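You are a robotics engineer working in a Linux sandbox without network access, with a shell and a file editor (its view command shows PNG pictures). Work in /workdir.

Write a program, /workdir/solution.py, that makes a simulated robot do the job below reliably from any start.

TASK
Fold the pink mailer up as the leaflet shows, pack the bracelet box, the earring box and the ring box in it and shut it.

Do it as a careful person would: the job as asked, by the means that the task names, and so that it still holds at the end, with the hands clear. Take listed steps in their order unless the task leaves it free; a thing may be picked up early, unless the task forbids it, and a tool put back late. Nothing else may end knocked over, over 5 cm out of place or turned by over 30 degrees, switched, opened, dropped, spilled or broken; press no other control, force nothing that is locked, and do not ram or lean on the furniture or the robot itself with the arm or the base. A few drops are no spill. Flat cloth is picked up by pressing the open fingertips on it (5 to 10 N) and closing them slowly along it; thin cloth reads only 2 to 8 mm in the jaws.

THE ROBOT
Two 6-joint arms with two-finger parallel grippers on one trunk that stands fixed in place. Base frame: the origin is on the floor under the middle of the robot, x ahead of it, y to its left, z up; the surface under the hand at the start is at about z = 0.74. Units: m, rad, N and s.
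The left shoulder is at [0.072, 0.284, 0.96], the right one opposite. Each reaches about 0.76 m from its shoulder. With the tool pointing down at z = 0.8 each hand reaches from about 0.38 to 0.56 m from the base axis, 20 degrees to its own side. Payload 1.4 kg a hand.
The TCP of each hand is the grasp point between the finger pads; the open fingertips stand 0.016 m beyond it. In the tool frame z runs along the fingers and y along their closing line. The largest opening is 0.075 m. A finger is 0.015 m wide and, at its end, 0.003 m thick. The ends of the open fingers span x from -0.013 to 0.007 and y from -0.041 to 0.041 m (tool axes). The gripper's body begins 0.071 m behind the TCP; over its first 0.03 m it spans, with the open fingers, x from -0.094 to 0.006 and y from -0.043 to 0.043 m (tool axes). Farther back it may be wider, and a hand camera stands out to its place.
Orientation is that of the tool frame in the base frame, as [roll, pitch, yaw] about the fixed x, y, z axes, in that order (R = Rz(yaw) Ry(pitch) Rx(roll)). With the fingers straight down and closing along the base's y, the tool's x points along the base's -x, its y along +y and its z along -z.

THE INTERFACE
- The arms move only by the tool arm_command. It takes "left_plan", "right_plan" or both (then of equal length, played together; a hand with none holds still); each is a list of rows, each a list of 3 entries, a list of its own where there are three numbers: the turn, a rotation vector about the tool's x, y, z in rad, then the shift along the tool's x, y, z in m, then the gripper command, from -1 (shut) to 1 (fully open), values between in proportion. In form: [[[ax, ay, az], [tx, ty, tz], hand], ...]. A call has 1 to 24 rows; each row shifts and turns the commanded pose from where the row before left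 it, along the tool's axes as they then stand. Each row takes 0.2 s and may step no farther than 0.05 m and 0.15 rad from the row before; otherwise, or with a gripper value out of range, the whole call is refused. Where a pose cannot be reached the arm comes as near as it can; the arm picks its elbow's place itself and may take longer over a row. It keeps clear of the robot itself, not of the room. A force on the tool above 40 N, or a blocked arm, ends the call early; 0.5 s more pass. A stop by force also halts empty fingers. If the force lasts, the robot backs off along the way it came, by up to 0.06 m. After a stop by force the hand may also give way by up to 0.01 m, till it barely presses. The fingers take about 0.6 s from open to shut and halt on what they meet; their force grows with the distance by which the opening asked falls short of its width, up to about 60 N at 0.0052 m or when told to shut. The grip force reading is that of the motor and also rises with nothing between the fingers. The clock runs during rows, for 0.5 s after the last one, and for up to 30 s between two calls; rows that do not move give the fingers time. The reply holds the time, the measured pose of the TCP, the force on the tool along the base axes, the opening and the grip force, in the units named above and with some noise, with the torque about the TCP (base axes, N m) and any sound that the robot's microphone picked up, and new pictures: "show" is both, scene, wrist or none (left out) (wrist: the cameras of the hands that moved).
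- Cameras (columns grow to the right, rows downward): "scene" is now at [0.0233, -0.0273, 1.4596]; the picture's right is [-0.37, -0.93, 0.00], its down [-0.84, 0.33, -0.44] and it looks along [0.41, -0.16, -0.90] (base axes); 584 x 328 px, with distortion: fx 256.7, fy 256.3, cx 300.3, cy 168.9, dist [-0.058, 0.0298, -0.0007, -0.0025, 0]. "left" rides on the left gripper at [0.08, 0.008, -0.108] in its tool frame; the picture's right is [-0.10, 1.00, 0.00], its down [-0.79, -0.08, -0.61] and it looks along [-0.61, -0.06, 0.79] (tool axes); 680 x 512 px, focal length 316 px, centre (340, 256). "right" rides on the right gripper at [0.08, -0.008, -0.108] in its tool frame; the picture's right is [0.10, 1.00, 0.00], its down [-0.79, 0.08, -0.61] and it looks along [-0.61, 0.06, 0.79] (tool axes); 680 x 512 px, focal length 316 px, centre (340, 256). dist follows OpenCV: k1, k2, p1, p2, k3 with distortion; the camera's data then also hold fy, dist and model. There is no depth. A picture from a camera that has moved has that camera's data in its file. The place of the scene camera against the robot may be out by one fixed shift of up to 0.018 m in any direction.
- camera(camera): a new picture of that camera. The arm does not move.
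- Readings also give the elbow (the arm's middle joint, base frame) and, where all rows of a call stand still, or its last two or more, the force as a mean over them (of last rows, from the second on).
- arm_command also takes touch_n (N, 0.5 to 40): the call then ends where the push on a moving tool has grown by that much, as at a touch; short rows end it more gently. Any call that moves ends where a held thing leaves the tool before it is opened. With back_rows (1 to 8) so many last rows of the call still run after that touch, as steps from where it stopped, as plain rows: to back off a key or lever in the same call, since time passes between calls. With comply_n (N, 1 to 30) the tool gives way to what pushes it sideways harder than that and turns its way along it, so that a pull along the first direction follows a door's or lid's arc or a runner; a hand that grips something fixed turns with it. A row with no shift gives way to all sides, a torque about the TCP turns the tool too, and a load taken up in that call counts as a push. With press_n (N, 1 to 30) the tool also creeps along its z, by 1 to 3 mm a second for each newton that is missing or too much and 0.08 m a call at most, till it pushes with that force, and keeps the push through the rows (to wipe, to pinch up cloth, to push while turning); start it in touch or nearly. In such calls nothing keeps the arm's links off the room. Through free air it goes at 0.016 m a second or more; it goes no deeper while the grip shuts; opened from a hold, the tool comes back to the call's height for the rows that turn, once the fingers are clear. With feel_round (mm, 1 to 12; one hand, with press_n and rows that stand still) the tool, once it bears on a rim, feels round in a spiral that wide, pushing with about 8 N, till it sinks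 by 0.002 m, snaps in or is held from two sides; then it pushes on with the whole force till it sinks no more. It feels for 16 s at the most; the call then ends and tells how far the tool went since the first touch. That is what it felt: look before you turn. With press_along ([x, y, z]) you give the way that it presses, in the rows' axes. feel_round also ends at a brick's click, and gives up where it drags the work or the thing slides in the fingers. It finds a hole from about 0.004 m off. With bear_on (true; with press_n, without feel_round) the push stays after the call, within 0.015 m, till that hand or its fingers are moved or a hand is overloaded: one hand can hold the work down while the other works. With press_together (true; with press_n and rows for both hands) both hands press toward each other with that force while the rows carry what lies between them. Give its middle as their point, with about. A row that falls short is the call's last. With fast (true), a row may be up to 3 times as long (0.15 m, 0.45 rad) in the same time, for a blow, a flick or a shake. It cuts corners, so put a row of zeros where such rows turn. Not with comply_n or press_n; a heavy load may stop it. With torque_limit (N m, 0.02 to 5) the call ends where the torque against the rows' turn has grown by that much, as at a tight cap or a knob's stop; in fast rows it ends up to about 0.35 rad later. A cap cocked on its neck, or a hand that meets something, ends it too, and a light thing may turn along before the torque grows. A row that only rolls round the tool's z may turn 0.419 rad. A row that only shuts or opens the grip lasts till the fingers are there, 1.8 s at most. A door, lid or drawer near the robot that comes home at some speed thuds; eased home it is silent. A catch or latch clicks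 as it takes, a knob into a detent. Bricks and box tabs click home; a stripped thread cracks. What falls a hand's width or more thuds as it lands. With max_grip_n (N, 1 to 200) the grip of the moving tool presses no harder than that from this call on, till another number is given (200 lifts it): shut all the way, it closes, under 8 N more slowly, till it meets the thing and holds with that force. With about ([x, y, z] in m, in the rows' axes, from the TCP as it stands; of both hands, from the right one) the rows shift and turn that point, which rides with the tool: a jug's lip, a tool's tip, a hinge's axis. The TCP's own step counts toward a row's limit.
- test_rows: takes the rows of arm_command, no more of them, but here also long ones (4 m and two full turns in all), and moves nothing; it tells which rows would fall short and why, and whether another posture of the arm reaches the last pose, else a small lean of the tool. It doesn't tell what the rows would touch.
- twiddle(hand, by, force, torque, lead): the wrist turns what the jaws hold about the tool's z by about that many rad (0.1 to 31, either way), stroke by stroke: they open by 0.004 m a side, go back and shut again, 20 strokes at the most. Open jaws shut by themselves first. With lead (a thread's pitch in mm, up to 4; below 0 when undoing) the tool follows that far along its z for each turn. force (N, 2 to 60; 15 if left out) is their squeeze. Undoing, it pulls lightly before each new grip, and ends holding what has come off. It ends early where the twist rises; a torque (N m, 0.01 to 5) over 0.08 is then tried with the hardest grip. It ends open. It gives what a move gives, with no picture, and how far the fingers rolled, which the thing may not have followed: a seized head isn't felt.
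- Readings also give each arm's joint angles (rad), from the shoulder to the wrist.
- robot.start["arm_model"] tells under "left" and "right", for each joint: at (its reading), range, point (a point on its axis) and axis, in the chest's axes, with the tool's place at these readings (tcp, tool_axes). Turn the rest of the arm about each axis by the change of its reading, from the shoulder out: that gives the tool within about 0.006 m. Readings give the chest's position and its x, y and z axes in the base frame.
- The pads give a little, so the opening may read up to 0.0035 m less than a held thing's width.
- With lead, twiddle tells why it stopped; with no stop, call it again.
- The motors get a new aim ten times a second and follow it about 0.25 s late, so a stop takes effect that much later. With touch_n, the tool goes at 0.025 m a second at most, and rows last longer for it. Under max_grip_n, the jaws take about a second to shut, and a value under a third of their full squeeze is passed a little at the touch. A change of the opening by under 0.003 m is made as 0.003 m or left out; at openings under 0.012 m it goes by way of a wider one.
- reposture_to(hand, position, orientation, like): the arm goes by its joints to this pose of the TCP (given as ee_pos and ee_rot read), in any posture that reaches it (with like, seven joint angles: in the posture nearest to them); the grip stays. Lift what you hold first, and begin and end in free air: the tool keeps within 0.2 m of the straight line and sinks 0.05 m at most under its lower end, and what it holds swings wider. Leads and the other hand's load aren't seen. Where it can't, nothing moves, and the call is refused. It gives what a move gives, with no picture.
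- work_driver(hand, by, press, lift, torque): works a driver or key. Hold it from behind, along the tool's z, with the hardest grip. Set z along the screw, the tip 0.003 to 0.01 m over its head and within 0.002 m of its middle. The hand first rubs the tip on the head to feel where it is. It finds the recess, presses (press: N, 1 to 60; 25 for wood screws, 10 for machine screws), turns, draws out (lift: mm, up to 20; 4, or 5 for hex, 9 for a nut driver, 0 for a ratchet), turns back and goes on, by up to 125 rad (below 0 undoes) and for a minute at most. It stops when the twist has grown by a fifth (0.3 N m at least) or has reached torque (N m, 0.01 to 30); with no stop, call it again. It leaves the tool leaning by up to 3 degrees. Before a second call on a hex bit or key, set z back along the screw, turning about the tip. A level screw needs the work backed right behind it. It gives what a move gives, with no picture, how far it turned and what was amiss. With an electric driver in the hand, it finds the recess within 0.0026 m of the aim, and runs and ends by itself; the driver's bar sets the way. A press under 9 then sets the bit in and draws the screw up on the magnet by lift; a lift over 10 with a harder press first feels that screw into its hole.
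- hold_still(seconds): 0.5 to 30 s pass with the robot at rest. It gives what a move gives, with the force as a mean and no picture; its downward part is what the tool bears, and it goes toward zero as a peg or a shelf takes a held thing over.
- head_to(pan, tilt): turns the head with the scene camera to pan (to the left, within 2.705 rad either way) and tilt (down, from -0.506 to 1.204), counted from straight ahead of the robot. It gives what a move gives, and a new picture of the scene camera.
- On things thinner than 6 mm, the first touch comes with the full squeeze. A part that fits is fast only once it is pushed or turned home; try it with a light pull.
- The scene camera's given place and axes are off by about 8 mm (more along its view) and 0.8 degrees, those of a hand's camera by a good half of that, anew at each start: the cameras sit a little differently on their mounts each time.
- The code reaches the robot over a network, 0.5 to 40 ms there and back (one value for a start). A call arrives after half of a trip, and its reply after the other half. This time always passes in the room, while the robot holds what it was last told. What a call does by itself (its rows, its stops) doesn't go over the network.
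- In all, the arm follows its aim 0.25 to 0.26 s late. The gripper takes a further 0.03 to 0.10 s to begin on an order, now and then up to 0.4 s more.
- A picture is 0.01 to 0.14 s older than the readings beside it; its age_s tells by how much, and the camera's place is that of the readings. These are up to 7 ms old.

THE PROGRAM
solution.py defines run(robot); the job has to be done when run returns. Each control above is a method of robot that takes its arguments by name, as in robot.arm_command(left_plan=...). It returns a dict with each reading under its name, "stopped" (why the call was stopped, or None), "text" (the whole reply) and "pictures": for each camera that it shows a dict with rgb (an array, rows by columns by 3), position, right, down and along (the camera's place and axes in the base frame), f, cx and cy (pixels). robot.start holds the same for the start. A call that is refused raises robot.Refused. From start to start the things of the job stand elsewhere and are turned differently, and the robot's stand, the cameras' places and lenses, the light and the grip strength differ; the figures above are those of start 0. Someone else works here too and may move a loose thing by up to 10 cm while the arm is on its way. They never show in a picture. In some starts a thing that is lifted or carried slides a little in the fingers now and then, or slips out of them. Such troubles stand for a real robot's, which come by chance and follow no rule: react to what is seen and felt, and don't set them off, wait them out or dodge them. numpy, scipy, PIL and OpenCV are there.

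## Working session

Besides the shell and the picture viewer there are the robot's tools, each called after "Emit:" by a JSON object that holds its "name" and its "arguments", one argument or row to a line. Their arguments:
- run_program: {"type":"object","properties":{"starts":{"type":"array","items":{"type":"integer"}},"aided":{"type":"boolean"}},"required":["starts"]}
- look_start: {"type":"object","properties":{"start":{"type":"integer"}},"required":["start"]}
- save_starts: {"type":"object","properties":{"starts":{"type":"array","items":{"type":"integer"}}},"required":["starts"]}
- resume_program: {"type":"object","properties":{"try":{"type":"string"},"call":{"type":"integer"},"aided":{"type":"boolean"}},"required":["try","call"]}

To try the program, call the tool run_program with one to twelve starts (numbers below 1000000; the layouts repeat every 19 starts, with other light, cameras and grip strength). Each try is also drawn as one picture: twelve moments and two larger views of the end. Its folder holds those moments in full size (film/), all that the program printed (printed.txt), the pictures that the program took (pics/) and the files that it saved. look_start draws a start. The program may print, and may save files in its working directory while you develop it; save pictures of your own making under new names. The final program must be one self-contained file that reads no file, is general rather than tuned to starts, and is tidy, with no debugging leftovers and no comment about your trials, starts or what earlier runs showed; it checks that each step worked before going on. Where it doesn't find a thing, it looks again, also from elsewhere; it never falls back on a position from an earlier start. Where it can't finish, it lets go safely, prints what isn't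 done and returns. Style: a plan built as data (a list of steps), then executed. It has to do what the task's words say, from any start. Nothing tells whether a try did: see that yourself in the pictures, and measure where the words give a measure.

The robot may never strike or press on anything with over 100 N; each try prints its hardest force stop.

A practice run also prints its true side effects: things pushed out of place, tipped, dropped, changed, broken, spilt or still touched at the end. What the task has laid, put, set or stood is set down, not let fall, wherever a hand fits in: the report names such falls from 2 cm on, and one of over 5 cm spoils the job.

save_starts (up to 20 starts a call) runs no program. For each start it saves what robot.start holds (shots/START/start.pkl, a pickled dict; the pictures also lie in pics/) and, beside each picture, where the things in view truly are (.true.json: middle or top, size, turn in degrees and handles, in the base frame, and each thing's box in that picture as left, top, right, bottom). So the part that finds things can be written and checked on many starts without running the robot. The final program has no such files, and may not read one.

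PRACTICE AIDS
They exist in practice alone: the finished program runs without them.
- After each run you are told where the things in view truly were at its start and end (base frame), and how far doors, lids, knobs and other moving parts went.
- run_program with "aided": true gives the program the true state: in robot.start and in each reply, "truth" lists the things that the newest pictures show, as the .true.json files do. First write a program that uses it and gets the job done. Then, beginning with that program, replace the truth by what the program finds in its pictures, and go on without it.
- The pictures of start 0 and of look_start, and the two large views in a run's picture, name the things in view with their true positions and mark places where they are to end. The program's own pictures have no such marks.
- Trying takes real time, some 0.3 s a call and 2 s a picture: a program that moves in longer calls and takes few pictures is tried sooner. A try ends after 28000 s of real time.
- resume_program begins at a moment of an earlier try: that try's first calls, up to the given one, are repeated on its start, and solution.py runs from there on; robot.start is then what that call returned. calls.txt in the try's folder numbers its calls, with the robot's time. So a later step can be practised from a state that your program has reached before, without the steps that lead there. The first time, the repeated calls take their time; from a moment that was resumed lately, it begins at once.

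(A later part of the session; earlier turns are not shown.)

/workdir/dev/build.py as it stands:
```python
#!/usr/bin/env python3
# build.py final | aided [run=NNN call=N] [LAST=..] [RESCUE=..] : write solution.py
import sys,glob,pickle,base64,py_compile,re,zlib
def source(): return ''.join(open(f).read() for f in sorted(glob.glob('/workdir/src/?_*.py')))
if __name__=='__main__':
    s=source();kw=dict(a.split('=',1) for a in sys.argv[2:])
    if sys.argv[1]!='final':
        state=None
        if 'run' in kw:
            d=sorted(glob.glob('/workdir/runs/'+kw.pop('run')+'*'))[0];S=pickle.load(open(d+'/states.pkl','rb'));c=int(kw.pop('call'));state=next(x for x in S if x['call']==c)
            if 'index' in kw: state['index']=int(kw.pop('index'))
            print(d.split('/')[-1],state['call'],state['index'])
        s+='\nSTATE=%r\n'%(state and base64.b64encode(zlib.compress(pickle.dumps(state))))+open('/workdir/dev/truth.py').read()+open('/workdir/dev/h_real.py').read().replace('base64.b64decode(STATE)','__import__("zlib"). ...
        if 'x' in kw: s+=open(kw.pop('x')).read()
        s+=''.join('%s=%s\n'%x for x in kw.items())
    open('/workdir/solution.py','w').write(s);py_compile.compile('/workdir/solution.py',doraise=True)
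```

```bash
cd /workdir; cat src/c_rig.py
```

```text
# ---------------------------------------------------------------- the arms

TIP = vec(0, 0, 16)
PALM = vec(6, 0, -62)
WIDE = 75.0
WAIT = None
BASE = on_table(0, 0, 0)

# A point of the tool (tip) is to be at a place, with these tool axes, this opening and this push.
# None for the place, the axes or the opening keeps what is.
Spot = namedtuple('Spot', 'at rot tip opening push', defaults=(None, None, TIP, 0.0, (0, 0, 0)))
Fit = namedtuple('Fit', 'shown missing pose angles misfits')
Sight = namedtuple('Sight', 'view read joints width covariance tips')


def finger(side, opening):
    """The end of one finger in the tool frame."""
    return vec(0, side * opening / 2, 16)


def fingertips(width):
    """The corners of the two fingertips that the hand's camera sees, in the tool frame."""
    return np.array([(6.1, side * (width / 2 + 1.65), 15.5) for side in (1, -1)])


def attitude(rot):
    """Tool axes as a lean (about x and y) from pointing down, and a heading."""
    axis = np.cross(-UP, rot[:, 2])
    lean = unit(axis) * np.degrees(np.arctan2(np.linalg.norm(axis), -rot[2, 2]))
    x, y, _ = exp_rot(-lean) @ rot[:, 0]
    return vec(*lean[:2], np.degrees(np.arctan2(-y, -x)))


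def from_attitude(values):
    return exp_rot(vec(*values[:2], 0)) @ rz(values[2]) @ DOWN


class Arm:
    """One arm: its kinematics, the errors of its readings, and what it was last told."""

    JOINTS = [0, 1, 3, 4, 5, 6]
    MASSES = vec(0, 1.2, 1.0, 0.45, 0.4, 0.7)
    SAG = vec(0, 0.04, 0.11, 0.53, 0.25, -0.6)
    EASY = vec(0, 0, 110, 70, 90, 0)
    STIFFNESS = vec(100, 250, 100, 20, 17, 10)
    BULK = [(88, 0, -118), *product((6, -94), (47, -47), [-62])]  # the camera and the corners of the gripper's body
    SPREAD = vec(0.8, 0.7, 0.4, 4, 4, 4, 25, 25, 10, 4, 4, 5, 0.4, 0.4, 0.3)

    def __init__(self, side, start):
        model = start['arm_model'][side]
        chest = Pose(1000 * np.array(start['chest position']), np.array(start['chest axes'], float).T)
        self.side, self.sign = side, SIDES[side]
        self.zero = np.degrees(model['at'])[self.JOINTS]
        self.limits = np.degrees(model['range'])[self.JOINTS]
        self.points = chest @ (1000 * np.array(model['point'])[self.JOINTS])
        self.axes = unit(np.array(model['axis'])[self.JOINTS] @ chest.rot.T)
        tool_axes = Rotation.from_matrix(np.array(model['tool_axes']).T).as_matrix()
        self.tool = chest @ Pose(1000 * np.array(model['tcp']), tool_axes)
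        self.errors = np.zeros(15)  # of six joints, the base's place, and the camera's mount
        self.take(start)
        self.told, self.opening, self.aim, self.adrift, self.shortfalls = self.read, WIDE, None, False, 0
        self.mount = self.read.inverse() @ given_pose(start['pictures'][side])

    def take(self, reply):
        rot = Rotation.from_euler('xyz', reply[self.side + '_ee_rot']).as_matrix()
        self.read = Pose(1000 * np.array(reply[self.side + '_ee_pos']), rot)
        self.joints = np.degrees(reply[self.side + '_joint angles'])[self.JOINTS]
        self.width = 1000 * reply[self.side + '_width']
        self.force = np.array(reply[self.side + '_wrist_force'])

    def hand(self, camera, toward, tilt):
        """Tool axes with the camera to one quarter, leaning toward another (90: outward, 180: to the robot)."""
        return turn(rz(self.sign * toward)[:, 1], tilt) @ rz(self.sign * camera - 180) @ DOWN

    def chain(self, joints):
        """The tool's pose by the book, with each joint's point and axis."""
        frame, points, axes = Pose(), [], []
        for point, axis, angle in zip(self.points, self.axes, joints - self.zero):
            points.append(frame @ point)
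            axes.append(frame.rot @ axis)
            rot = turn(axis, angle)
            frame = frame @ Pose(point - rot @ point, rot)
        return frame @ self.tool, np.array(points), np.array(axes)

    def corrected(self, read, joints, errors=None):
        """Where the tool truly is when it reads so."""
        errors = self.errors if errors is None else errors
        book, points, axes = self.chain(joints)
        centres = np.r_[(points[:4] + points[1:5]) / 2, [points[5], book @ (-40, 0, -100)]]
        weights = np.cumsum(self.MASSES[::-1])[::-1]
        moments = np.cumsum((self.MASSES[:, None] * centres)[::-1], 0)[::-1] - weights[:, None] * points
        torques = -9.81e-3 * (moments[:, 1] * axes[:, 0] - moments[:, 0] * axes[:, 1])
        bent = self.chain(joints + errors[:6] + self.SAG * torques)[0]
        return Pose(read.at + bent.at - book.at + errors[6:9], bent.rot @ book.rot.T @ read.rot)

    @property
    def pose(self):
        return self.corrected(self.read, self.joints)

    @property
    def camera(self):
        return self.pose @ self.mount.nudged(self.errors[9:])

    def solve(self, goal, joints):
        """Joint readings that truly put the tool at goal, and the distance left."""
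        joints = np.clip(joints, *(self.limits + (10, -10)).T)
        for _ in range(40):
            book, points, axes = self.chain(joints)
            gap = self.corrected(book, joints).change_to(goal) * (1, 1, 1, 3, 3, 3)
            size = np.linalg.norm(gap)
            if size < 0.05:
                break
            slope = np.r_[np.radians(np.cross(axes, book.at - points)).T, 3 * axes.T]
            for _ in range(2):
                step = slope.T @ np.linalg.solve(slope @ slope.T + (0.01 + size / 200) * np.eye(6), gap)
                slope = slope * (np.clip(joints + step / 1e3, *self.limits.T) != joints)
            joints = np.clip(joints + step * 20 / max(20, *np.abs(step)), *self.limits.T)
        return joints, size

    def comfort(self, spot, frame):
        """How far the joints stay from their ends, the elbow from straight and the hand from the robot's body."""
        rot = frame.rot @ spot.rot
        goal = Pose(frame @ spot.at - rot @ spot.tip, rot)
        joints, gap = self.solve(goal, self.joints)
        x, _, z = (self.chain(joints)[0] @ self.BULK).T
        room = np.maximum(x - 185, z - (877, 890, 890, 890, 890))
        return min(*(joints - self.limits[:, 0]), *(self.limits[:, 1] - joints), joints[2] / 3, *room) - gap

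    def levers(self, joints, point):
        """How a point on the tool moves with each joint, in m per rad."""
        _, points, axes = self.chain(joints)
        return np.cross(axes, (point - points) / 1000)

    def calibrate(self, sights):
        """Fit the errors of the readings to where the camera was seen to be, and where it saw the fingertips."""
        def misfit(errors):
            gaps, mount = [errors / self.SPREAD], self.mount.nudged(errors[9:])
            for sight in sights:
                gap = sight.view.pose.change_to(self.corrected(sight.read, sight.joints, errors) @ mount)
                noise = np.linalg.cholesky(sight.covariance + np.diag(np.repeat((0.8, 0.03), 3)))
                gaps.append(np.linalg.solve(noise, gap))
                gaps.append(1.5 * (sight.view.project(fingertips(sight.width), mount) - sight.tips).ravel())
            return np.concatenate(gaps)

        self.errors = least_squares(misfit, self.errors, loss='soft_l1', f_scale=2.0, x_scale=self.SPREAD,
                                    max_nfev=20).x
        self.aim = None


# ---------------------------------------------------------------- the robot and what it knows

BOXES = {'bracelet box': (90, 45, 18), 'earring box': (55, 40, 18), 'ring box': (40, 40, 20)}
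VANTAGES = ((250, 380, 220), (300, 130, 210), (360, 300, 200))
SURELY_THERE = {'mailer': 0.45, 'bracelet box': 0.25, 'earring box': 0.2, 'ring box': 0.2}


def aside(arm, vantage=VANTAGES[0]):
    """A hand held well above the table on its own side."""
    return Spot(np.multiply(vantage, (1, arm.sign, 1)), DOWN, opening=WIDE)


def side_panels(side):
    return [f'{side} {name}' for name in ('outer wall', 'wall top', 'inner wall')]


def finished_side(side):
    return {f'{side} front ear': 90, f'{side} back ear': 90, **dict(zip(side_panels(side), (89.5, 80, 99.5)))}


def sprung_side(side):
    return dict(zip(side_panels(side), (50, 45, 60)))


class Rig:
    """Moves the hands, takes pictures, and keeps track of the mailer and the boxes."""

    def __init__(self, robot):
        self.robot = robot
        self.left, self.right = self.arms = [Arm(side, robot.start) for side in SIDES]
        self.mailer = Thing('mailer', mailer_panels(), CARD / 2, CARD)
        self.boxes = {name: Thing(name, box_panels(*size), size[2], 0, -90.0) for name, size in BOXES.items()}
        self.scene_mount = Pose()
        self.bare_table = None
        self.table_front = None
        self.loose = set()  # the creases that may have changed
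        self.latched = set()
        self.packed = set()
        self.attempt = 0
        self.clicked = False

    def arm(self, side):
        return self.left if side == 'left' else self.right

    def other(self, arm):
        return self.right if arm is self.left else self.left

    def upright(self, side):
        return self.mailer.angles[f'{side} outer wall'] > 80

    def sprung(self, side):
        return 20 < self.mailer.angles[f'{side} outer wall'] <= 80

    def loose_boxes(self):
        return [box for name, box in self.boxes.items() if name not in self.packed]

    def call(self, name, **arguments):
        try:
            reply = getattr(self.robot, name)(**arguments)
        except self.robot.Refused as reason:
            raise Trouble(f'a move was refused: {reason}')
        for arm in self.arms:
            arm.take(reply)
        self.clicked |= 'click' in reply['text']
        return reply

    # ------------------------------------------------------------ moving

    def interpolate(self, ways, frame, step, twist):
        """Rows of (pose to command, opening) for each arm's way of spots, and where each arm then aims."""
        rows = {arm: [(arm.told, arm.opening)] for arm in ways}
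        aims = {arm: arm.aim or (arm.corrected(arm.told, arm.joints), np.zeros(3)) for arm in ways}
        joints = {arm: arm.joints for arm in ways}
        for spots in zip_longest(*ways.values()):
            legs, count = {}, 1
            for arm, spot in zip(ways, spots):
                if spot is not WAIT:
                    pose, push = aims[arm]
                    first = np.r_[pose @ spot.tip, attitude(pose.rot), push]
                    last = np.r_[first[:3] if spot.at is None else frame @ spot.at,
                                 first[3:6] if spot.rot is None else attitude(frame.rot @ spot.rot),
                                 frame.rot @ spot.push]
                    far, angle, force = np.linalg.norm((last - first).reshape(3, 3), axis=1)
                    far += np.radians(angle) * np.linalg.norm(spot.tip)
                    count = max(count, int(np.ceil(max(far / step, angle / twist, force / 6) - 1e-3)))
                    legs[arm] = spot, np.linspace(first, last, 2)
            for arm in ways:
                if arm not in legs:
                    rows[arm] += rows[arm][-1:] * count
                    continue
                spot, ends = legs[arm]
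                opening = rows[arm][-1][1] if spot.opening is None else spot.opening
                for point, lean, push in np.linspace(*ends, count + 1)[1:].reshape(-1, 3, 3):
                    rot = from_attitude(lean)
                    aims[arm] = Pose(point - rot @ spot.tip, rot), push
                    joints[arm], gap = arm.solve(aims[arm][0], joints[arm])
                    if gap > 25:
                        arm.shortfalls += 1
                        raise Trouble(f'the {arm.side} hand cannot reach')
                    give = np.degrees(arm.levers(joints[arm], point) @ push / arm.STIFFNESS)
                    rows[arm].append((arm.chain(joints[arm] + give)[0], opening))
        return within_limits(rows), aims

    def move(self, ways, frame=None, step=30, twist=7, show=None, carrying=False, **options):
        """Take the hands along their ways, which are given in the mailer's frame unless another is named."""
        rows, aims = self.interpolate(ways, frame or self.mailer.pose, step, twist)
        done, count = 0, len(rows[next(iter(ways))])
        for _ in range(50):
            arguments = dict(options, show=show) if show and done + 24 >= count else dict(options)
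            for arm in ways:
                arguments[arm.side + '_plan'] = plan = []
                poses = [(arm.told, None)] + rows[arm][done:done + 24]
                for (before, _), (pose, opening) in zip(poses, poses[1:]):
                    change = before.inverse() @ pose
                    plan.append([np.radians(log_rot(change.rot)).tolist(), (change.at / 1000).tolist(),
                                 float(np.clip(2 * opening / WIDE - 1, -1, 1))])
            reply = self.call('arm_command', **arguments)
            for arm in ways:
                arm.told, arm.opening = rows[arm][min(done + 24, count) - 1]
            stop = reply['stopped'] or ('out of reach' in reply['text'] and 'a hand fell short of its way')
            if stop:
                for arm in self.arms if reply['stopped'] else ways:
                    arm.told, arm.aim, arm.adrift = arm.read, None, True
                    arm.shortfalls += not reply['stopped']
                flap_left = re.search(r'in row (\d+).*held thing left', stop)
                if carrying or not flap_left:
                    raise Trouble(stop)
                done = min(count - 1, done + int(flap_left.group(1)) - 1)
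                rows = {arm: rows[arm][done:] for arm in ways}
                rows = within_limits({arm: [(arm.told, arm.opening)] + rows[arm] for arm in ways})
                done, count = 0, len(rows[next(iter(ways))])
            elif done + 24 < count:
                done += 24
            else:
                for arm in ways:
                    arm.aim = aims[arm]
                return reply
        raise Trouble('a move kept stopping')

    def go(self, arm, *way, **options):
        return self.move({arm: way}, **options)

    def dwell(self):
        """Give a crease time to set."""
        self.call('hold_still', seconds=9)

    def reposture(self, arm, pose, joints):
        self.call('reposture_to', hand=arm.side, position=(pose.at / 1000).tolist(),
                  orientation=Rotation.from_matrix(pose.rot).as_euler('xyz').tolist(),
                  like=np.insert(np.radians(joints), 2, 0).tolist())
        arm.told, arm.aim, arm.adrift = pose, None, False

    def resync(self, arm):
        """After a stop or a press the commanded pose isn't known exactly: set it anew."""
        arm.told, arm.aim = arm.read, None
        self.reposture(arm, arm.read, arm.joints)

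    def unwind(self, arm):
        """Take a hand aside by the arm's joints, out of a posture from which no straight way leads there."""
        pose = Pose(BASE @ aside(arm).at + TIP, DOWN)
        self.reposture(arm, pose, arm.solve(pose, arm.EASY)[0])

    def bear(self, arm, force, rows):
        """Press down from touch, and keep pressing while the other hand works."""
        levers = arm.levers(arm.joints, arm.pose @ TIP)
        way = unit(unit(levers.T @ (levers @ -UP / arm.STIFFNESS)) - UP)
        arm.adrift = True
        self.go(arm, *[WAIT] * rows, press_n=float(-force * way[2]), press_along=(arm.told.rot.T @ way).tolist(),
                bear_on=True)

    def let_go(self):
        """Release whatever the hands hold and draw them back."""
        for arm in self.arms * 2:
            tip, back = arm.pose @ TIP, -arm.pose.rot[:, 2]
            opening = min(WIDE, arm.width + 14) if arm.width > 1.5 else 0
            try:
                if arm.adrift or tip[2] < TABLE + 110 or abs(back[2]) < 0.5:
                    self.go(arm, Spot(opening=opening), WAIT, Spot(tip + 70 * back + 8 * UP, opening=opening),
                            frame=Pose(), step=15, max_grip_n=200)
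                    self.resync(arm)
            except Trouble as trouble:
                print(f'While letting go: {trouble}')

    def stand_by(self, *arms, show=None):
        """Bring hands to their places beside the mailer, from where their cameras see it."""
        x, y, _ = self.mailer.pose.at
        frame = on_table(np.clip(x, 320, 420), np.clip(y, -60, 60), np.clip(self.mailer.pose.yaw, -12, 12))
        ahead = {arm: np.clip((frame.inverse() @ arm.pose @ TIP)[0], -10, 70) for arm in arms}
        reply = self.move({arm: [Spot((ahead[arm], arm.sign * 200, 130), opening=None),
                                 Spot((-10, arm.sign * 215, 150), arm.hand(180, 90, 25)), WAIT] for arm in arms},
                          frame, step=40, show=show)
        for arm in arms:
            if not arm.told.near(arm.read, 15, 8):
                self.resync(arm)
                raise Trouble(f'the {arm.side} hand fell short of its place')
            if arm.adrift:
                self.resync(arm)
        return reply

    # ------------------------------------------------------------ looking

    def views(self, reply):
        """The reply's pictures as views, the scene camera's first."""
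        pictures, views = reply['pictures'], []
        if 'scene' in pictures:
            views.append(View(pictures['scene'], given_pose(pictures['scene']) @ self.scene_mount, (1.0, 0.1)))
        for arm in self.arms:
            if arm.side in pictures:
                pose = arm.camera @ (arm.read @ arm.mount).inverse() @ given_pose(pictures[arm.side])
                views.append(View(pictures[arm.side], pose, (1.5, 0.3)))
        return views

    def look_from(self, vantage):
        ways = {arm: [aside(arm, vantage), WAIT] for arm in self.arms}
        return self.views(self.move(ways, BASE, step=40, show='both'))

    def look_on(self):
        """All cameras' views of the mailer, with both hands standing by."""
        try:
            return self.views(self.stand_by(*self.arms, show='both'))
        except Trouble as trouble:
            print(f'While standing by: {trouble}')
        self.let_go()
        for arm in self.arms:
            self.unwind(arm)
        return self.views(self.stand_by(*self.arms, show='both'))

    def find(self, thing):
        """Search the whole table for a thing, from one place after another."""
        for vantage in VANTAGES * 2:
            for view in self.look_from(vantage):
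                if thing.search(view, SURELY_THERE[thing.name]):
                    return view
        raise Trouble(f'the {thing.name} is not to be seen')

    def approach(self, arm, spot):
        """Go to a spot over the mailer and look again from there: it may have been moved meanwhile."""
        views = self.views(self.go(arm, spot, WAIT, show='wrist'))
        shown, missing = self.mailer.agreement(views, slack=6)
        if missing > shown:
            raise Trouble('the mailer is not where it was')
        self.mailer.refine(views, (5, 3, 2), place_doubt=(2, 2, 0.5))

    def survey(self, outcomes=()):
        """See where the mailer and the boxes are and how the creases stand, given some likely outcomes of a step."""
        self.loose.update(*outcomes)
        for _ in range(3):
            views = self.look_on()
            if self.track(views, outcomes):
                break
            self.find(self.mailer)
        else:
            raise Trouble('the mailer cannot be made out')
        for side in SIDES:
            if self.clicked and self.upright(side) and side not in self.latched:
                self.latched.add(side)
                self.mailer.angles.update(finished_side(side))
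                self.loose -= set(finished_side(side))
                self.clicked = False
        for box in self.loose_boxes():
            if box.pose and box.search(views[0], SURELY_THERE[box.name], 130):
                box.refine(views[:1], (8, 4, 3))

    def track(self, views, outcomes):
        """Fit the mailer to the views as folded in one of the outcomes or as before; mend what then fits badly."""
        mailer, cameras = self.mailer, [view.pose for view in views]
        start, before = mailer.pose, mailer.angles
        worked = [name for name in before if any(name in outcome for outcome in outcomes)]
        doubts = {name: 8 if name in worked else 3 for name in before if name in self.loose}

        def fit(angles, unsure):
            mailer.pose, mailer.angles = start, dict(angles)
            for view, pose in zip(views, cameras):
                view.pose = pose
            mailer.search(views[0], 0, 160, np.arange(-30, 31, 5))
            mailer.refine(views, (14, 10, 7), doubts)
            for name in unsure:
                if 'wall top' not in name:
                    mailer.scan(views, name)
            mailer.refine(views, (7, 5, 3, 2), doubts)
            return Fit(*mailer.agreement(views), mailer.pose, mailer.angles,
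                       [name for name in doubts if np.subtract(*mailer.agreement(views, name)) < -8])

        best = max((fit({**before, **guess}, worked) for guess in (*outcomes, {})), key=lambda f: f.shown - f.missing)
        if best.misfits:
            mended = fit(best.angles, best.misfits)
            if mended.shown > best.shown + 12 and mended.missing < best.missing:
                best = mended
        mailer.pose, mailer.angles = best.pose, best.angles
        return best.shown > 1.5 * best.missing + 30


def within_limits(rows):
    """Each arm's rows after its first, with more put in wherever one would step too far."""
    result = {arm: [] for arm in rows}
    for index in range(1, len(next(iter(rows.values())))):
        changes = {arm: way[index - 1][0].change_to(way[index][0]) for arm, way in rows.items()}
        sizes = np.linalg.norm(np.reshape(list(changes.values()), (-1, 2, 3)), axis=2)
        parts = max(1, int(np.ceil((sizes / (49, 8.5)).max())))
        for arm, way in rows.items():
            result[arm] += [(way[index - 1][0].nudged(changes[arm] * part / parts), way[index][1])
                            for part in range(1, parts + 1)]
    return result
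```

```bash
cd /workdir/dev; cat all.sh sv.sh; nproc; (time ./h_local.py layout=9 2>&1 | tail -25 | cut -c1-200)
```

```text
#!/bin/bash
# all.sh "layouts" args...
L=$1; shift
for k in $L; do echo $k; done | xargs -P2 -I{} sh -c 'f=185; case {} in 2|3|4|6|11|12|13|18) f=250;; esac; ./h_local.py layout={} front=$f '"$*"' > /tmp/all_{}.txt 2>&1'
for k in $L; do echo "== $k"; cat /tmp/all_$k.txt; done
#!/bin/bash
# sv.sh run : steps of a run, one line each
for f in /workdir/runs/$1*/dev.txt; do echo "== $f"; python3 - $f "${2:-0}" "${3:-9999}" <<'PY'
import sys,re
out=[];prev=set()
for l in open(sys.argv[1]):
    l=l.rstrip()
    if re.match(r' *\d+s #',l): out.append(re.sub(r'the |edge of |into place|\(try 0\)|out of |wall|mailer ','',l.strip()))
    elif l.startswith('   survey'):
        m=re.search(r'M (\S+) err \[(.*?)\](.*)',l)
        if not m: out[-1]+=l;continue
        t=set(m[3].split())-{'|'};k=lambda s:re.match(r'(\w+=)?(-?\d+)?',s)
        new=[x for x in sorted(t) if not any(k(x)[1] and k(x)[1]==k(y)[1] and abs(int(k(x)[2])-int(k(y)[2]))<4 for y in prev)];prev=t
        out[-1]+=' > %s %s%s'%(m[1],' '.join(new),' err '+m[2] if max(abs(float(x)) for x in m[2].split())>2.5 else '')
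    elif re.search('TROUBLE|STOPPED|FAILED|^end|Error|OFF',l): out[-1]+=' !'+l.strip()[:70]
print('\n'.join(o for o in out if int(sys.argv[2])<=int(re.search(r'#(\d+)',o)[1])<=int(sys.argv[3])))
PY
done
2
 165  16s lift the edge of the right inner wall: M331,-30,-9 Li=23 Ri=25
 183  20s lift the edge of the right wing: M333,-30,-8 Li=23 Ri=25 Rw=10
 205  19s lift the edge of the right wing: M334,-29,-7 Li=23 Ri=25 Rw=24
 226  24s crease the front wall: M335,-31,-6 Li=19 Ri=25 Rw=29 f=21 Lcam~liw
 254  20s crease the back wall: M337,-34,-7 Li=19 Ri=24 Rw=31 b=26 f=22
 278  28s raise the back wall: M335,-35,-9 Li=19 Ri=24 Rw=14 b=72 f=22 Lwrist2~tf Rcam~riw
 310  20s move the boxes out of the way: M335,-35,-9 Li=19 Ri=24 Rw=14 b=72 f=22 Lm0~box2 Lm1~box2 Lp0~box2 Lp1~box2 431,-416,0 280,-341,-90 326,319,0
 331  21s slide the mailer into place: M403,-3,-1 Li=23 Ri=24 Rw=14 b=68 f=22
 354  27s raise the front wall: M421,-12,8 Li=23 Ri=24 Rw=14 b=65 f=81
 386  21s slide the mailer into place: M402,-3,1 Li=23 Ri=24 Rw=14 b=64 f=80
 409  30s fold the right back ear in: M405,-3,2 Li=23 Rbe=88 Ri=24 Rw=14 b=67 f=80
 442  30s fold the right front ear in: M408,-4,2 Li=23 Rbe=88 Rfe=87 Ri=23 Rw=14 b=67 f=81
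 476  30s fold the left back ear in: M412,-5,1 Lbe=88 Li=23 Rbe=88 Rfe=87 Ri=23 Rw=14 b=66 f=81
 509  30s fold the left front ear in: M415,-2,0 Lbe=88 Lfe=87 Li=23 Rbe=88 Rfe=87 Ri=23 Rw=14 b=63 f=81
 543  47s roll the right side wall over and latch it: M419,-3,-2 Lbe=83 Lfe=87 Li=22 Rbe=89 Rfe=89 Ri=95 Ro=90 Rt=84 Rw=14 b=81 f=81
 594  38s roll the left side wall over and latch it: M422,-3,-1 Lbe=89 Lfe=89 Li=95 Lo=90 Lt=84 Rw=14 b=81 f=81
 636   6s slide the mailer into place: M371,-22,0 Rw=14 b=81 f=81
 644  21s pack the bracelet box: M371,-22,0 Rw=14 b=81 f=81 Rm0~box0 Rm1~box0 Rp0~box0 Rp1~box0 4,1,0 -89,-319,-90 -46,341,0
 668  20s pack the earring box: M371,-22,0 Rw=14 b=81 f=81 Rm0~box1 Rm1~box1 Rp0~box1 Rp1~box1 4,1,0 0,-46,0 -46,341,0
 692  21s pack the ring box: M371,-22,0 Rw=14 b=81 f=81 Lm0~box2 Lm1~box2 Lp0~box2 Lp1~box2 Lwrist2~tf 4,1,0 0,-46,0 -6,46,0
 718  27s fold the right wing: M363,-22,0 Rw=96 b=81 f=81
 748  17s fold the tuck flap: M355,-25,0 Rw=96 b=81 f=81 tuck=61
 770   5s slide the mailer into place: M364,-24,-1 Rw=96 b=81 f=81 tuck=61
 777  71s fold the left wing and shut the lid: M363,-23,3 Lw=88 Rw=96 b=91 f=81 lid=90 tuck=89
end 853s real 184s
real	3m4.611s
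user	3m4.611s
sys	0m0.096s
```

```bash
cd /workdir/dev; ./build.py aided RESCUE=False; cp -r ../src /tmp/src_079
```

```text
(no output)
```

Emit:
{"name": "run_program", "arguments": {
  "starts": [58,61,63,70,73,74,68,75,65,64,66,72],
  "aided": true
}}

```text
start 58: the program ran to its end; ended at 945 s after 345 calls; force stops 0; side effects: none; picture: runs/079_start58/film.png
truly, at the start (base frame, m): pink mailer middle [0.341, -0.065, 0.741], turned -111.0 degrees; bracelet box middle [0.416, -0.369, 0.749], turned -91.0 degrees; pink mailer inside top [0.345, -0.066, 0.743], turned -111.0 degrees; earring box middle [0.335, -0.333, 0.749], turned -118.0 degrees; ring box middle [0.391, 0.274, 0.75], turned -70.0 degrees; pink mailer left front ear middle [0.301, 0.073, 0.741], turned to -0.0 degrees (shut 90.0, open 0.0); pink mailer right back ear middle [0.381, -0.202, 0.741], turned to 0.0 degrees (shut 90.0, open 0.0); pink mailer front wall middle [0.26, -0.034, 0.741], turned to 0.0 degrees (shut 90.0, open 0.0); pink mailer right inner wall middle [0.274, -0.244, 0.741], turned to 0.0 degrees (shut 90.0, open 0.0); pink mailer right wall top middle [0.285, -0.212, 0.741], turned to 0.0 degrees (shut 90.0, open 0.0); pink mailer left outer wall middle [0.384, 0.051, 0.741], turned to -0.0 degrees (shut 90.0, open 0.0); pink mailer right outer wall middle [0.297, -0.181, 0.741], turned to -0.0 degrees (shut 90.0, open 0.0); pink mailer right lid wing middle [0.466, -0.223, 0.741], turned to 0.0 degrees (shut 90.0, open 0.0); pink mailer left wall top middle [0.396, 0.083, 0.741], turned to 0.0 degrees (shut 90.0, open 0.0); pink mailer left inner wall middle [0.408, 0.114, 0.741], turned to 0.0 degrees (shut 90.0, open 0.0);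 pink mailer left back ear middle [0.461, 0.013, 0.741], turned to 0.0 degrees (shut 90.0, open 0.0)
truly, at the end (base frame, m): pink mailer right wall top middle [0.369, -0.112, 0.803], turned to 89.1 degrees (shut 90.0, open 0.0); pink mailer left wall top middle [0.366, 0.068, 0.803], turned to 87.7 degrees (shut 90.0, open 0.0); pink mailer right outer wall middle [0.369, -0.116, 0.772], turned to 89.5 degrees (shut 90.0, open 0.0); pink mailer right lid wing middle [0.37, -0.104, 0.778], turned to 89.5 degrees (shut 90.0, open 0.0); pink mailer right inner wall middle [0.369, -0.109, 0.773], turned to 90.2 degrees (shut 90.0, open 0.0); pink mailer left outer wall middle [0.366, 0.071, 0.772], turned to 89.5 degrees (shut 90.0, open 0.0); pink mailer left lid wing middle [0.367, 0.06, 0.778], turned to 89.0 degrees (shut 90.0, open 0.0); pink mailer left inner wall middle [0.366, 0.064, 0.773], turned to 91.6 degrees (shut 90.0, open 0.0); pink mailer lid middle [0.368, -0.022, 0.8], turned to 91.5 degrees (shut 90.0, open 0.0); pink mailer tuck flap middle [0.314, -0.023, 0.771], turned to 88.1 degrees (shut 90.0, open 0.0); pink mailer front wall middle [0.311, -0.023, 0.772], turned to 89.3 degrees (shut 90.0, open 0.0); pink mailer back wall middle [0.424, -0.021, 0.772], turned to 90.9 degrees (shut 90.0, open 0.0); polishing cloth middle [0.618, -0.525, 0.758], its own corners [[0.526, -0.47, 0.751], [0.524, -0.538, 0.747], [0.695, -0.559, 0.741], [0.71, -0.459, 0.742]], 27% lying open
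truly, parts that move: pink mailer left front ear turns from 90 (shut) to 0 (open) degrees: -0 at the start, -11.8 to 143.7 on the way, 89.5 at the end; pink mailer right back ear turns from 90 (shut) to 0 (open) degrees: 0 at the start, -2.1 to 141.1 on the way, 89.5 at the end; pink mailer front wall turns from 90 (shut) to 0 (open) degrees: 0 at the start, 0 to 140.6 on the way, 89.3 at the end; pink mailer right inner wall turns from 90 (shut) to 0 (open) degrees: 0 at the start, 0 to 123.5 on the way, 90.2 at the end; pink mailer right wall top turns from 90 (shut) to 0 (open) degrees: 0 at the start, -0.9 to 91.4 on the way, 89.1 at the end; pink mailer left outer wall turns from 90 (shut) to 0 (open) degrees: -0 at the start, -0.2 to 90.5 on the way, 89.5 at the end; pink mailer right outer wall turns from 90 (shut) to 0 (open) degrees: -0 at the start, -0.2 to 91.8 on the way, 89.5 at the end; pink mailer right lid wing turns from 90 (shut) to 0 (open) degrees: 0 at the start, 0 to 153.4 on the way, 89.5 at the end
done

start 61: the program ran to its end; ended at 985 s after 364 calls; force stops 0; side effects: none; picture: runs/079_start61/film.png
truly, at the start (base frame, m): pink mailer middle [0.443, -0.067, 0.741], turned -105.0 degrees; bracelet box middle [0.508, -0.348, 0.749], turned 109.0 degrees; pink mailer inside top [0.447, -0.068, 0.743], turned -105.0 degrees; earring box middle [0.366, -0.33, 0.749], turned -84.0 degrees; ring box middle [0.452, 0.31, 0.75], turned -118.0 degrees; pink mailer right front ear middle [0.33, -0.155, 0.741], turned to -0.0 degrees (shut 90.0, open 0.0); pink mailer left front ear middle [0.391, 0.066, 0.741], turned to -0.0 degrees (shut 90.0, open 0.0); pink mailer right inner wall middle [0.393, -0.251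, 0.741], turned to 0.0 degrees (shut 90.0, open 0.0); pink mailer right wall top middle [0.402, -0.219, 0.741], turned to 0.0 degrees (shut 90.0, open 0.0); pink mailer right outer wall middle [0.411, -0.187, 0.741], turned to -0.0 degrees (shut 90.0, open 0.0); pink mailer front wall middle [0.36, -0.044, 0.741], turned to 0.0 degrees (shut 90.0, open 0.0); pink mailer left outer wall middle [0.476, 0.053, 0.741], turned to -0.0 degrees (shut 90.0, open 0.0); pink mailer left wall top middle [0.485, 0.085, 0.741], turned to 0.0 degrees (shut 90.0, open 0.0); pink mailer left inner wall middle [0.494, 0.117, 0.741], turned to 0.0 degrees (shut 90.0, open 0.0); pink mailer right back ear middle [0.496, -0.2, 0.741], turned to 0.0 degrees (shut 90.0, open 0.0); pink mailer left back ear middle [0.557, 0.021, 0.741], turned to 0.0 degrees (shut 90.0, open 0.0)
truly, at the end (base frame, m): pink mailer right wall top middle [0.351, -0.119, 0.803], turned to 87.3 degrees (shut 90.0, open 0.0); pink mailer left wall top middle [0.348, 0.061, 0.803], turned to 87.7 degrees (shut 90.0, open 0.0); pink mailer right outer wall middle [0.351, -0.123, 0.772], turned to 89.5 degrees (shut 90.0, open 0.0); pink mailer right inner wall middle [0.351, -0.116, 0.773], turned to 92.0 degrees (shut 90.0, open 0.0); pink mailer right lid wing middle [0.352, -0.111, 0.778], turned to 91.2 degrees (shut 90.0, open 0.0); pink mailer left outer wall middle [0.348, 0.064, 0.772], turned to 89.5 degrees (shut 90.0, open 0.0); pink mailer left lid wing middle [0.349, 0.053, 0.778], turned to 89.0 degrees (shut 90.0, open 0.0); pink mailer left inner wall middle [0.348, 0.057, 0.773], turned to 91.7 degrees (shut 90.0, open 0.0); pink mailer lid middle [0.35, -0.029, 0.8], turned to 91.5 degrees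 (shut 90.0, open 0.0); pink mailer front wall middle [0.293, -0.03, 0.772], turned to 89.3 degrees (shut 90.0, open 0.0); pink mailer tuck flap middle [0.296, -0.03, 0.771], turned to 88.1 degrees (shut 90.0, open 0.0); pink mailer back wall middle [0.405, -0.028, 0.772], turned to 90.9 degrees (shut 90.0, open 0.0)
truly, parts that move: pink mailer right front ear turns from 90 (shut) to 0 (open) degrees: -0 at the start, -5.6 to 143.7 on the way, 89.5 at the end; pink mailer left front ear turns from 90 (shut) to 0 (open) degrees: -0 at the start, -5.6 to 143.9 on the way, 89.5 at the end; pink mailer right inner wall turns from 90 (shut) to 0 (open) degrees: 0 at the start, 0 to 133.7 on the way, 92 at the end; pink mailer right wall top turns from 90 (shut) to 0 (open) degrees: 0 at the start, -0.9 to 89.8 on the way, 87.3 at the end; pink mailer right outer wall turns from 90 (shut) to 0 (open) degrees: -0 at the start, -0.2 to 90.8 on the way, 89.5 at the end; pink mailer front wall turns from 90 (shut) to 0 (open) degrees: 0 at the start, 0 to 137.5 on the way, 89.3 at the end; pink mailer left outer wall turns from 90 (shut) to 0 (open) degrees: -0 at the start, -0.2 to 90.5 on the way, 89.5 at the end; pink mailer left wall top turns from 90 (shut) to 0 (open) degrees: 0 at the start, -1.1 to 88.2 on the way, 87.7 at the end
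done

start 63: the program ran to its end; ended at 1008 s after 377 calls; force stops 1, the hardest at 40 N; side effects: none; picture: runs/079_start63/film.png
truly, at the start (base frame, m): pink mailer middle [0.369, -0.006, 0.741], turned -73.0 degrees; bracelet box middle [0.476, -0.264, 0.749], turned -158.0 degrees; pink mailer inside top [0.372, -0.005, 0.743], turned -73.0 degrees; earring box middle [0.371, -0.292, 0.749], turned -89.0 degrees; ring box middle [0.453, 0.357, 0.75], turned -104.0 degrees; pink mailer left wall top middle [0.322, 0.144, 0.741], turned to 0.0 degrees (shut 90.0, open 0.0); pink mailer left outer wall middle [0.332, 0.112, 0.741], turned to -0.0 degrees (shut 90.0, open 0.0); pink mailer left inner wall middle [0.312, 0.176, 0.741], turned to 0.0 degrees (shut 90.0, open 0.0); pink mailer left front ear middle [0.253, 0.078, 0.741], turned to -0.0 degrees (shut 90.0, open 0.0); pink mailer left back ear middle [0.416, 0.129, 0.741], turned to 0.0 degrees (shut 90.0, open 0.0); pink mailer right front ear middle [0.321, -0.142, 0.741], turned to -0.0 degrees (shut 90.0, open 0.0); pink mailer right inner wall middle [0.426, -0.189, 0.741], turned to 0.0 degrees (shut 90.0, open 0.0); pink mailer front wall middle [0.286, -0.032, 0.741], turned to 0.0 degrees (shut 90.0, open 0.0); pink mailer right wall top middle [0.416, -0.157, 0.741], turned to 0.0 degrees (shut 90.0, open 0.0); pink mailer right outer wall middle [0.406, -0.125, 0.741], turned to -0.0 degrees (shut 90.0, open 0.0); pink mailer back wall middle [0.452, 0.019, 0.741], turned to -0.0 degrees (shut 90.0, open 0.0)
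truly, at the end (base frame, m): pink mailer right wall top middle [0.381, -0.107, 0.803], turned to 88.9 degrees (shut 90.0, open 0.0); pink mailer left wall top middle [0.371, 0.074, 0.803], turned to 87.3 degrees (shut 90.0, open 0.0); pink mailer right outer wall middle [0.382, -0.11, 0.772], turned to 89.5 degrees (shut 90.0, open 0.0); pink mailer left outer wall middle [0.371, 0.077, 0.772], turned to 89.5 degrees (shut 90.0, open 0.0); pink mailer right lid wing middle [0.382, -0.098, 0.778], turned to 90.6 degrees (shut 90.0, open 0.0); pink mailer right inner wall middle [0.381, -0.103, 0.773], turned to 90.4 degrees (shut 90.0, open 0.0); pink mailer left lid wing middle [0.373, 0.066, 0.778], turned to 89.0 degrees (shut 90.0, open 0.0); pink mailer left inner wall middle [0.371, 0.07, 0.773], turned to 92.1 degrees (shut 90.0, open 0.0); pink mailer lid middle [0.377, -0.016, 0.8], turned to 91.5 degrees (shut 90.0, open 0.0); pink mailer front wall middle [0.32, -0.02, 0.772], turned to 89.3 degrees (shut 90.0, open 0.0); pink mailer tuck flap middle [0.323, -0.02, 0.771], turned to 88.1 degrees (shut 90.0, open 0.0); pink mailer back wall middle [0.432, -0.013, 0.772], turned to 90.9 degrees (shut 90.0, open 0.0); polishing cloth middle [0.668, -0.475, 0.758], its own corners [[0.576, -0.42, 0.751], [0.574, -0.488, 0.747], [0.745, -0.509, 0.741], [0.76, -0.409, 0.742]], 27% lying open
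truly, parts that move: pink mailer left wall top turns from 90 (shut) to 0 (open) degrees: 0 at the start, -1.1 to 87.7 on the way, 87.3 at the end; pink mailer left outer wall turns from 90 (shut) to 0 (open) degrees: -0 at the start, -0.1 to 90.5 on the way, 89.5 at the end; pink mailer left inner wall turns from 90 (shut) to 0 (open) degrees: 0 at the start, 0 to 135.2 on the way, 92.1 at the end; pink mailer left front ear turns from 90 (shut) to 0 (open) degrees: -0 at the start, -5.9 to 144 on the way, 89.5 at the end; pink mailer left back ear turns from 90 (shut) to 0 (open) degrees: 0 at the start, -1.1 to 143.4 on the way, 89.5 at the end; pink mailer right front ear turns from 90 (shut) to 0 (open) degrees: -0 at the start, -5.9 to 143.7 on the way, 89.5 at the end; pink mailer right inner wall turns from 90 (shut) to 0 (open) degrees: 0 at the start, -0.1 to 123.4 on the way, 90.4 at the end; pink mailer front wall turns from 90 (shut) to 0 (open) degrees: 0 at the start, 0 to 137.7 on the way, 89.3 at the end
done

start 70: the program ran to its end; ended at 981 s after 361 calls; force stops 0; side effects: none; picture: runs/079_start70/film.png
truly, at the start (base frame, m): pink mailer middle [0.421, 0.005, 0.741], turned -97.0 degrees; bracelet box middle [0.419, -0.299, 0.749], turned 132.0 degrees; pink mailer inside top [0.425, 0.005, 0.743], turned -97.0 degrees; earring box middle [0.318, -0.262, 0.749], turned -94.0 degrees; ring box middle [0.395, 0.36, 0.75], turned -80.0 degrees; pink mailer left front ear middle [0.35, 0.129, 0.741], turned to -0.0 degrees (shut 90.0, open 0.0); pink mailer front wall middle [0.335, 0.015, 0.741], turned to 0.0 degrees (shut 90.0, open 0.0); pink mailer left outer wall middle [0.436, 0.128, 0.741],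 turned to -0.0 degrees (shut 90.0, open 0.0); pink mailer left wall top middle [0.44, 0.162, 0.741], turned to 0.0 degrees (shut 90.0, open 0.0); pink mailer left inner wall middle [0.444, 0.195, 0.741], turned to 0.0 degrees (shut 90.0, open 0.0); pink mailer right front ear middle [0.323, -0.099, 0.741], turned to -0.0 degrees (shut 90.0, open 0.0); pink mailer right wall top middle [0.403, -0.152, 0.741], turned to 0.0 degrees (shut 90.0, open 0.0); pink mailer left back ear middle [0.52, 0.109, 0.741], turned to 0.0 degrees (shut 90.0, open 0.0); pink mailer right inner wall middle [0.399, -0.185, 0.741], turned to 0.0 degrees (shut 90.0, open 0.0); pink mailer right outer wall middle [0.407, -0.118, 0.741], turned to -0.0 degrees (shut 90.0, open 0.0); pink mailer back wall middle [0.508, -0.005, 0.741], turned to -0.0 degrees (shut 90.0, open 0.0)
truly, at the end (base frame, m): pink mailer right wall top middle [0.368, -0.11, 0.802], turned to 90.6 degrees (shut 90.0, open 0.0); pink mailer left wall top middle [0.368, 0.071, 0.803], turned to 87.2 degrees (shut 90.0, open 0.0); pink mailer right outer wall middle [0.368, -0.113, 0.772], turned to 89.5 degrees (shut 90.0, open 0.0); pink mailer left outer wall middle [0.368, 0.074, 0.772], turned to 89.5 degrees (shut 90.0, open 0.0); pink mailer right inner wall middle [0.368, -0.106, 0.772], turned to 88.7 degrees (shut 90.0, open 0.0); pink mailer right lid wing middle [0.369, -0.101, 0.778], turned to 91.9 degrees (shut 90.0, open 0.0); pink mailer left lid wing middle [0.369, 0.063, 0.778], turned to 89.0 degrees (shut 90.0, open 0.0); pink mailer left inner wall middle [0.368, 0.067, 0.773], turned to 92.1 degrees (shut 90.0, open 0.0); pink mailer lid middle [0.369, -0.02, 0.8], turned to 91.5 degrees (shut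 90.0, open 0.0); pink mailer front wall middle [0.311, -0.02, 0.772], turned to 89.3 degrees (shut 90.0, open 0.0); pink mailer tuck flap middle [0.314, -0.02, 0.771], turned to 88.1 degrees (shut 90.0, open 0.0); pink mailer back wall middle [0.424, -0.02, 0.772], turned to 90.9 degrees (shut 90.0, open 0.0); polishing cloth middle [0.618, -0.475, 0.758], its own corners [[0.526, -0.42, 0.751], [0.524, -0.488, 0.747], [0.695, -0.509, 0.741], [0.71, -0.409, 0.742]], 27% lying open
truly, parts that move: pink mailer left front ear turns from 90 (shut) to 0 (open) degrees: -0 at the start, -4.4 to 143.9 on the way, 89.5 at the end; pink mailer front wall turns from 90 (shut) to 0 (open) degrees: 0 at the start, 0 to 137 on the way, 89.3 at the end; pink mailer left outer wall turns from 90 (shut) to 0 (open) degrees: -0 at the start, -0.2 to 90.5 on the way, 89.5 at the end; pink mailer left wall top turns from 90 (shut) to 0 (open) degrees: 0 at the start, -1.7 to 88.1 on the way, 87.2 at the end; pink mailer left inner wall turns from 90 (shut) to 0 (open) degrees: 0 at the start, -0.1 to 136.6 on the way, 92.1 at the end; pink mailer right front ear turns from 90 (shut) to 0 (open) degrees: -0 at the start, -4.4 to 144.4 on the way, 89.5 at the end; pink mailer right wall top turns from 90 (shut) to 0 (open) degrees: 0 at the start, -0.9 to 95 on the way, 90.6 at the end; pink mailer left back ear turns from 90 (shut) to 0 (open) degrees: 0 at the start, -1.7 to 142 on the way, 89.5 at the end
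done

start 73: the program ran to its end; ended at 262 s after 90 calls; force stops 0; side effects: none; picture: runs/079_start73/film.png
truly, at the start (base frame, m): pink mailer middle [0.258, -0.134, 0.741], turned -76.0 degrees; bracelet box middle [0.372, -0.459, 0.749], turned -59.0 degrees; pink mailer inside top [0.262, -0.133, 0.743], turned -76.0 degrees; earring box middle [0.288, -0.442, 0.749], turned -82.0 degrees; ring box middle [0.331, 0.2, 0.75], turned -93.0 degrees; pink mailer left outer wall middle [0.229, -0.014, 0.741], turned to -0.0 degrees (shut 90.0, open 0.0); pink mailer left back ear middle [0.314, -0.002, 0.741], turned to 0.0 degrees (shut 90.0, open 0.0); pink mailer left wall top middle [0.221, 0.019, 0.741], turned to 0.0 degrees (shut 90.0, open 0.0); pink mailer back wall middle [0.343, -0.113, 0.741], turned to -0.0 degrees (shut 90.0, open 0.0); pink mailer left inner wall middle [0.213, 0.051, 0.741], turned to 0.0 degrees (shut 90.0, open 0.0); pink mailer left front ear middle [0.148, -0.043, 0.741], turned to -0.0 degrees (shut 90.0, open 0.0); pink mailer left lid wing middle [0.401, 0.009, 0.741], turned to 0.0 degrees (shut 90.0, open 0.0); pink mailer right inner wall middle [0.304, -0.32, 0.741], turned to 0.0 degrees (shut 90.0, open 0.0); pink mailer front wall middle [0.174, -0.155, 0.741], turned to 0.0 degrees (shut 90.0, open 0.0); pink mailer right wall top middle [0.296, -0.288, 0.741], turned to 0.0 degrees (shut 90.0, open 0.0); pink mailer lid middle [0.426, -0.093, 0.741], turned to -0.0 degrees (shut 90.0, open 0.0)
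truly, at the end (base frame, m): pink mailer middle [0.234, -0.145, 0.742], turned -72.0 degrees; bracelet box middle [0.372, -0.459, 0.749], turned -59.0 degrees; pink mailer inside top [0.238, -0.144, 0.743], turned -72.0 degrees; earring box middle [0.288, -0.442, 0.749], turned -82.0 degrees; ring box middle [0.289, 0.276, 0.75], turned 0.0 degrees; pink mailer right inner wall middle [0.294, -0.324, 0.753], turned to 23.9 degrees (shut 90.0, open 0.0); pink mailer right back ear middle [0.352, -0.227, 0.742], turned to 0.0 degrees (shut 90.0, open 0.0); pink mailer right wall top middle [0.284, -0.295, 0.742], turned to -0.5 degrees (shut 90.0, open 0.0); pink mailer right outer wall middle [0.274, -0.263, 0.742], turned to 0.0 degrees (shut 90.0, open 0.0); pink mailer right lid wing middle [0.432, -0.189, 0.742], turned to 0.0 degrees (shut 90.0, open 0.0); pink mailer left inner wall middle [0.174, 0.036, 0.742], turned to 0.0 degrees (shut 90.0, open 0.0); pink mailer right front ear middle [0.189, -0.281, 0.742], turned to -0.0 degrees (shut 90.0, open 0.0); pink mailer back wall middle [0.317, -0.117, 0.742], turned to -0.0 degrees (shut 90.0, open 0.0); pink mailer left back ear middle [0.279, -0.009, 0.742], turned to 0.1 degrees (shut 90.0, open 0.0); pink mailer left wall top middle [0.184, 0.005, 0.742], turned to 0.0 degrees (shut 90.0, open 0.0); pink mailer left lid wing middle [0.366, 0.009, 0.742], turned to 0.1 degrees (shut 90.0, open 0.0)
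truly, parts that move: pink mailer left outer wall turns from 90 (shut) to 0 (open) degrees: -0 at the start, -0 to 0.1 on the way, -0 at the end; pink mailer left back ear turns from 90 (shut) to 0 (open) degrees: 0 at the start, 0 to 0.1 on the way, 0.1 at the end; pink mailer left wall top turns from 90 (shut) to 0 (open) degrees: 0 at the start, 0 to 0 on the way, 0 at the end; pink mailer back wall turns from 90 (shut) to 0 (open) degrees: -0 at the start, -0 to -0 on the way, -0 at the end; pink mailer left inner wall turns from 90 (shut) to 0 (open) degrees: 0 at the start, 0 to 0 on the way, 0 at the end; pink mailer left front ear turns from 90 (shut) to 0 (open) degrees: -0 at the start, -0 to -0 on the way, -0 at the end; pink mailer left lid wing turns from 90 (shut) to 0 (open) degrees: 0 at the start, 0 to 0.1 on the way, 0.1 at the end; pink mailer right inner wall turns from 90 (shut) to 0 (open) degrees: 0 at the start, -0.1 to 54.6 on the way, 23.9 at the end
Trying to slide the mailer into place: a hand fell short of its way
Trying to slide the mailer into place: a hand fell short of its way
Trying to slide the mailer into place: a hand fell short of its way
Trying to slide the mailer into place: a hand fell short of its way
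Trying to slide the mailer into place: a hand fell short of its way
Trying to slide the mailer into place: a hand fell short of its way
Trying to slide the mailer into place: a hand fell short of its way
Trying to slide the mailer into place: a hand fell short of its way
STOPPED could not slide the mailer into place

start 74: the program ran to its end; ended at 993 s after 362 calls; force stops 0; side effects: none; picture: runs/079_start74/film.png
truly, at the start (base frame, m): pink mailer middle [0.325, 0.025, 0.741], turned -125.0 degrees; bracelet box middle [0.382, -0.281, 0.749], turned -103.0 degrees; pink mailer inside top [0.328, 0.022, 0.743], turned -125.0 degrees; earring box middle [0.256, -0.302, 0.749], turned -55.0 degrees; ring box middle [0.347, 0.302, 0.75], turned -71.0 degrees; pink mailer right lid wing middle [0.406, -0.161, 0.741], turned to 0.0 degrees (shut 90.0, open 0.0); pink mailer right back ear middle [0.328, -0.119, 0.741], turned to 0.0 degrees (shut 90.0, open 0.0); pink mailer right wall top middle [0.233, -0.104, 0.741], turned to 0.0 degrees (shut 90.0, open 0.0); pink mailer right outer wall middle [0.253, -0.077, 0.741], turned to -0.0 degrees (shut 90.0, open 0.0); pink mailer right inner wall middle [0.214, -0.131, 0.741], turned to 0.0 degrees (shut 90.0, open 0.0); pink mailer left front ear middle [0.321, 0.168, 0.741], turned to -0.0 degrees (shut 90.0, open 0.0); pink mailer lid middle [0.465, -0.075, 0.741], turned to -0.0 degrees (shut 90.0, open 0.0); pink mailer back wall middle [0.396, -0.026, 0.741], turned to -0.0 degrees (shut 90.0, open 0.0); pink mailer front wall middle [0.254, 0.075, 0.741], turned to 0.0 degrees (shut 90.0, open 0.0); pink mailer left outer wall middle [0.396, 0.126, 0.741], turned to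 -0.0 degrees (shut 90.0, open 0.0); pink mailer left wall top middle [0.416, 0.154, 0.741], turned to 0.0 degrees (shut 90.0, open 0.0)
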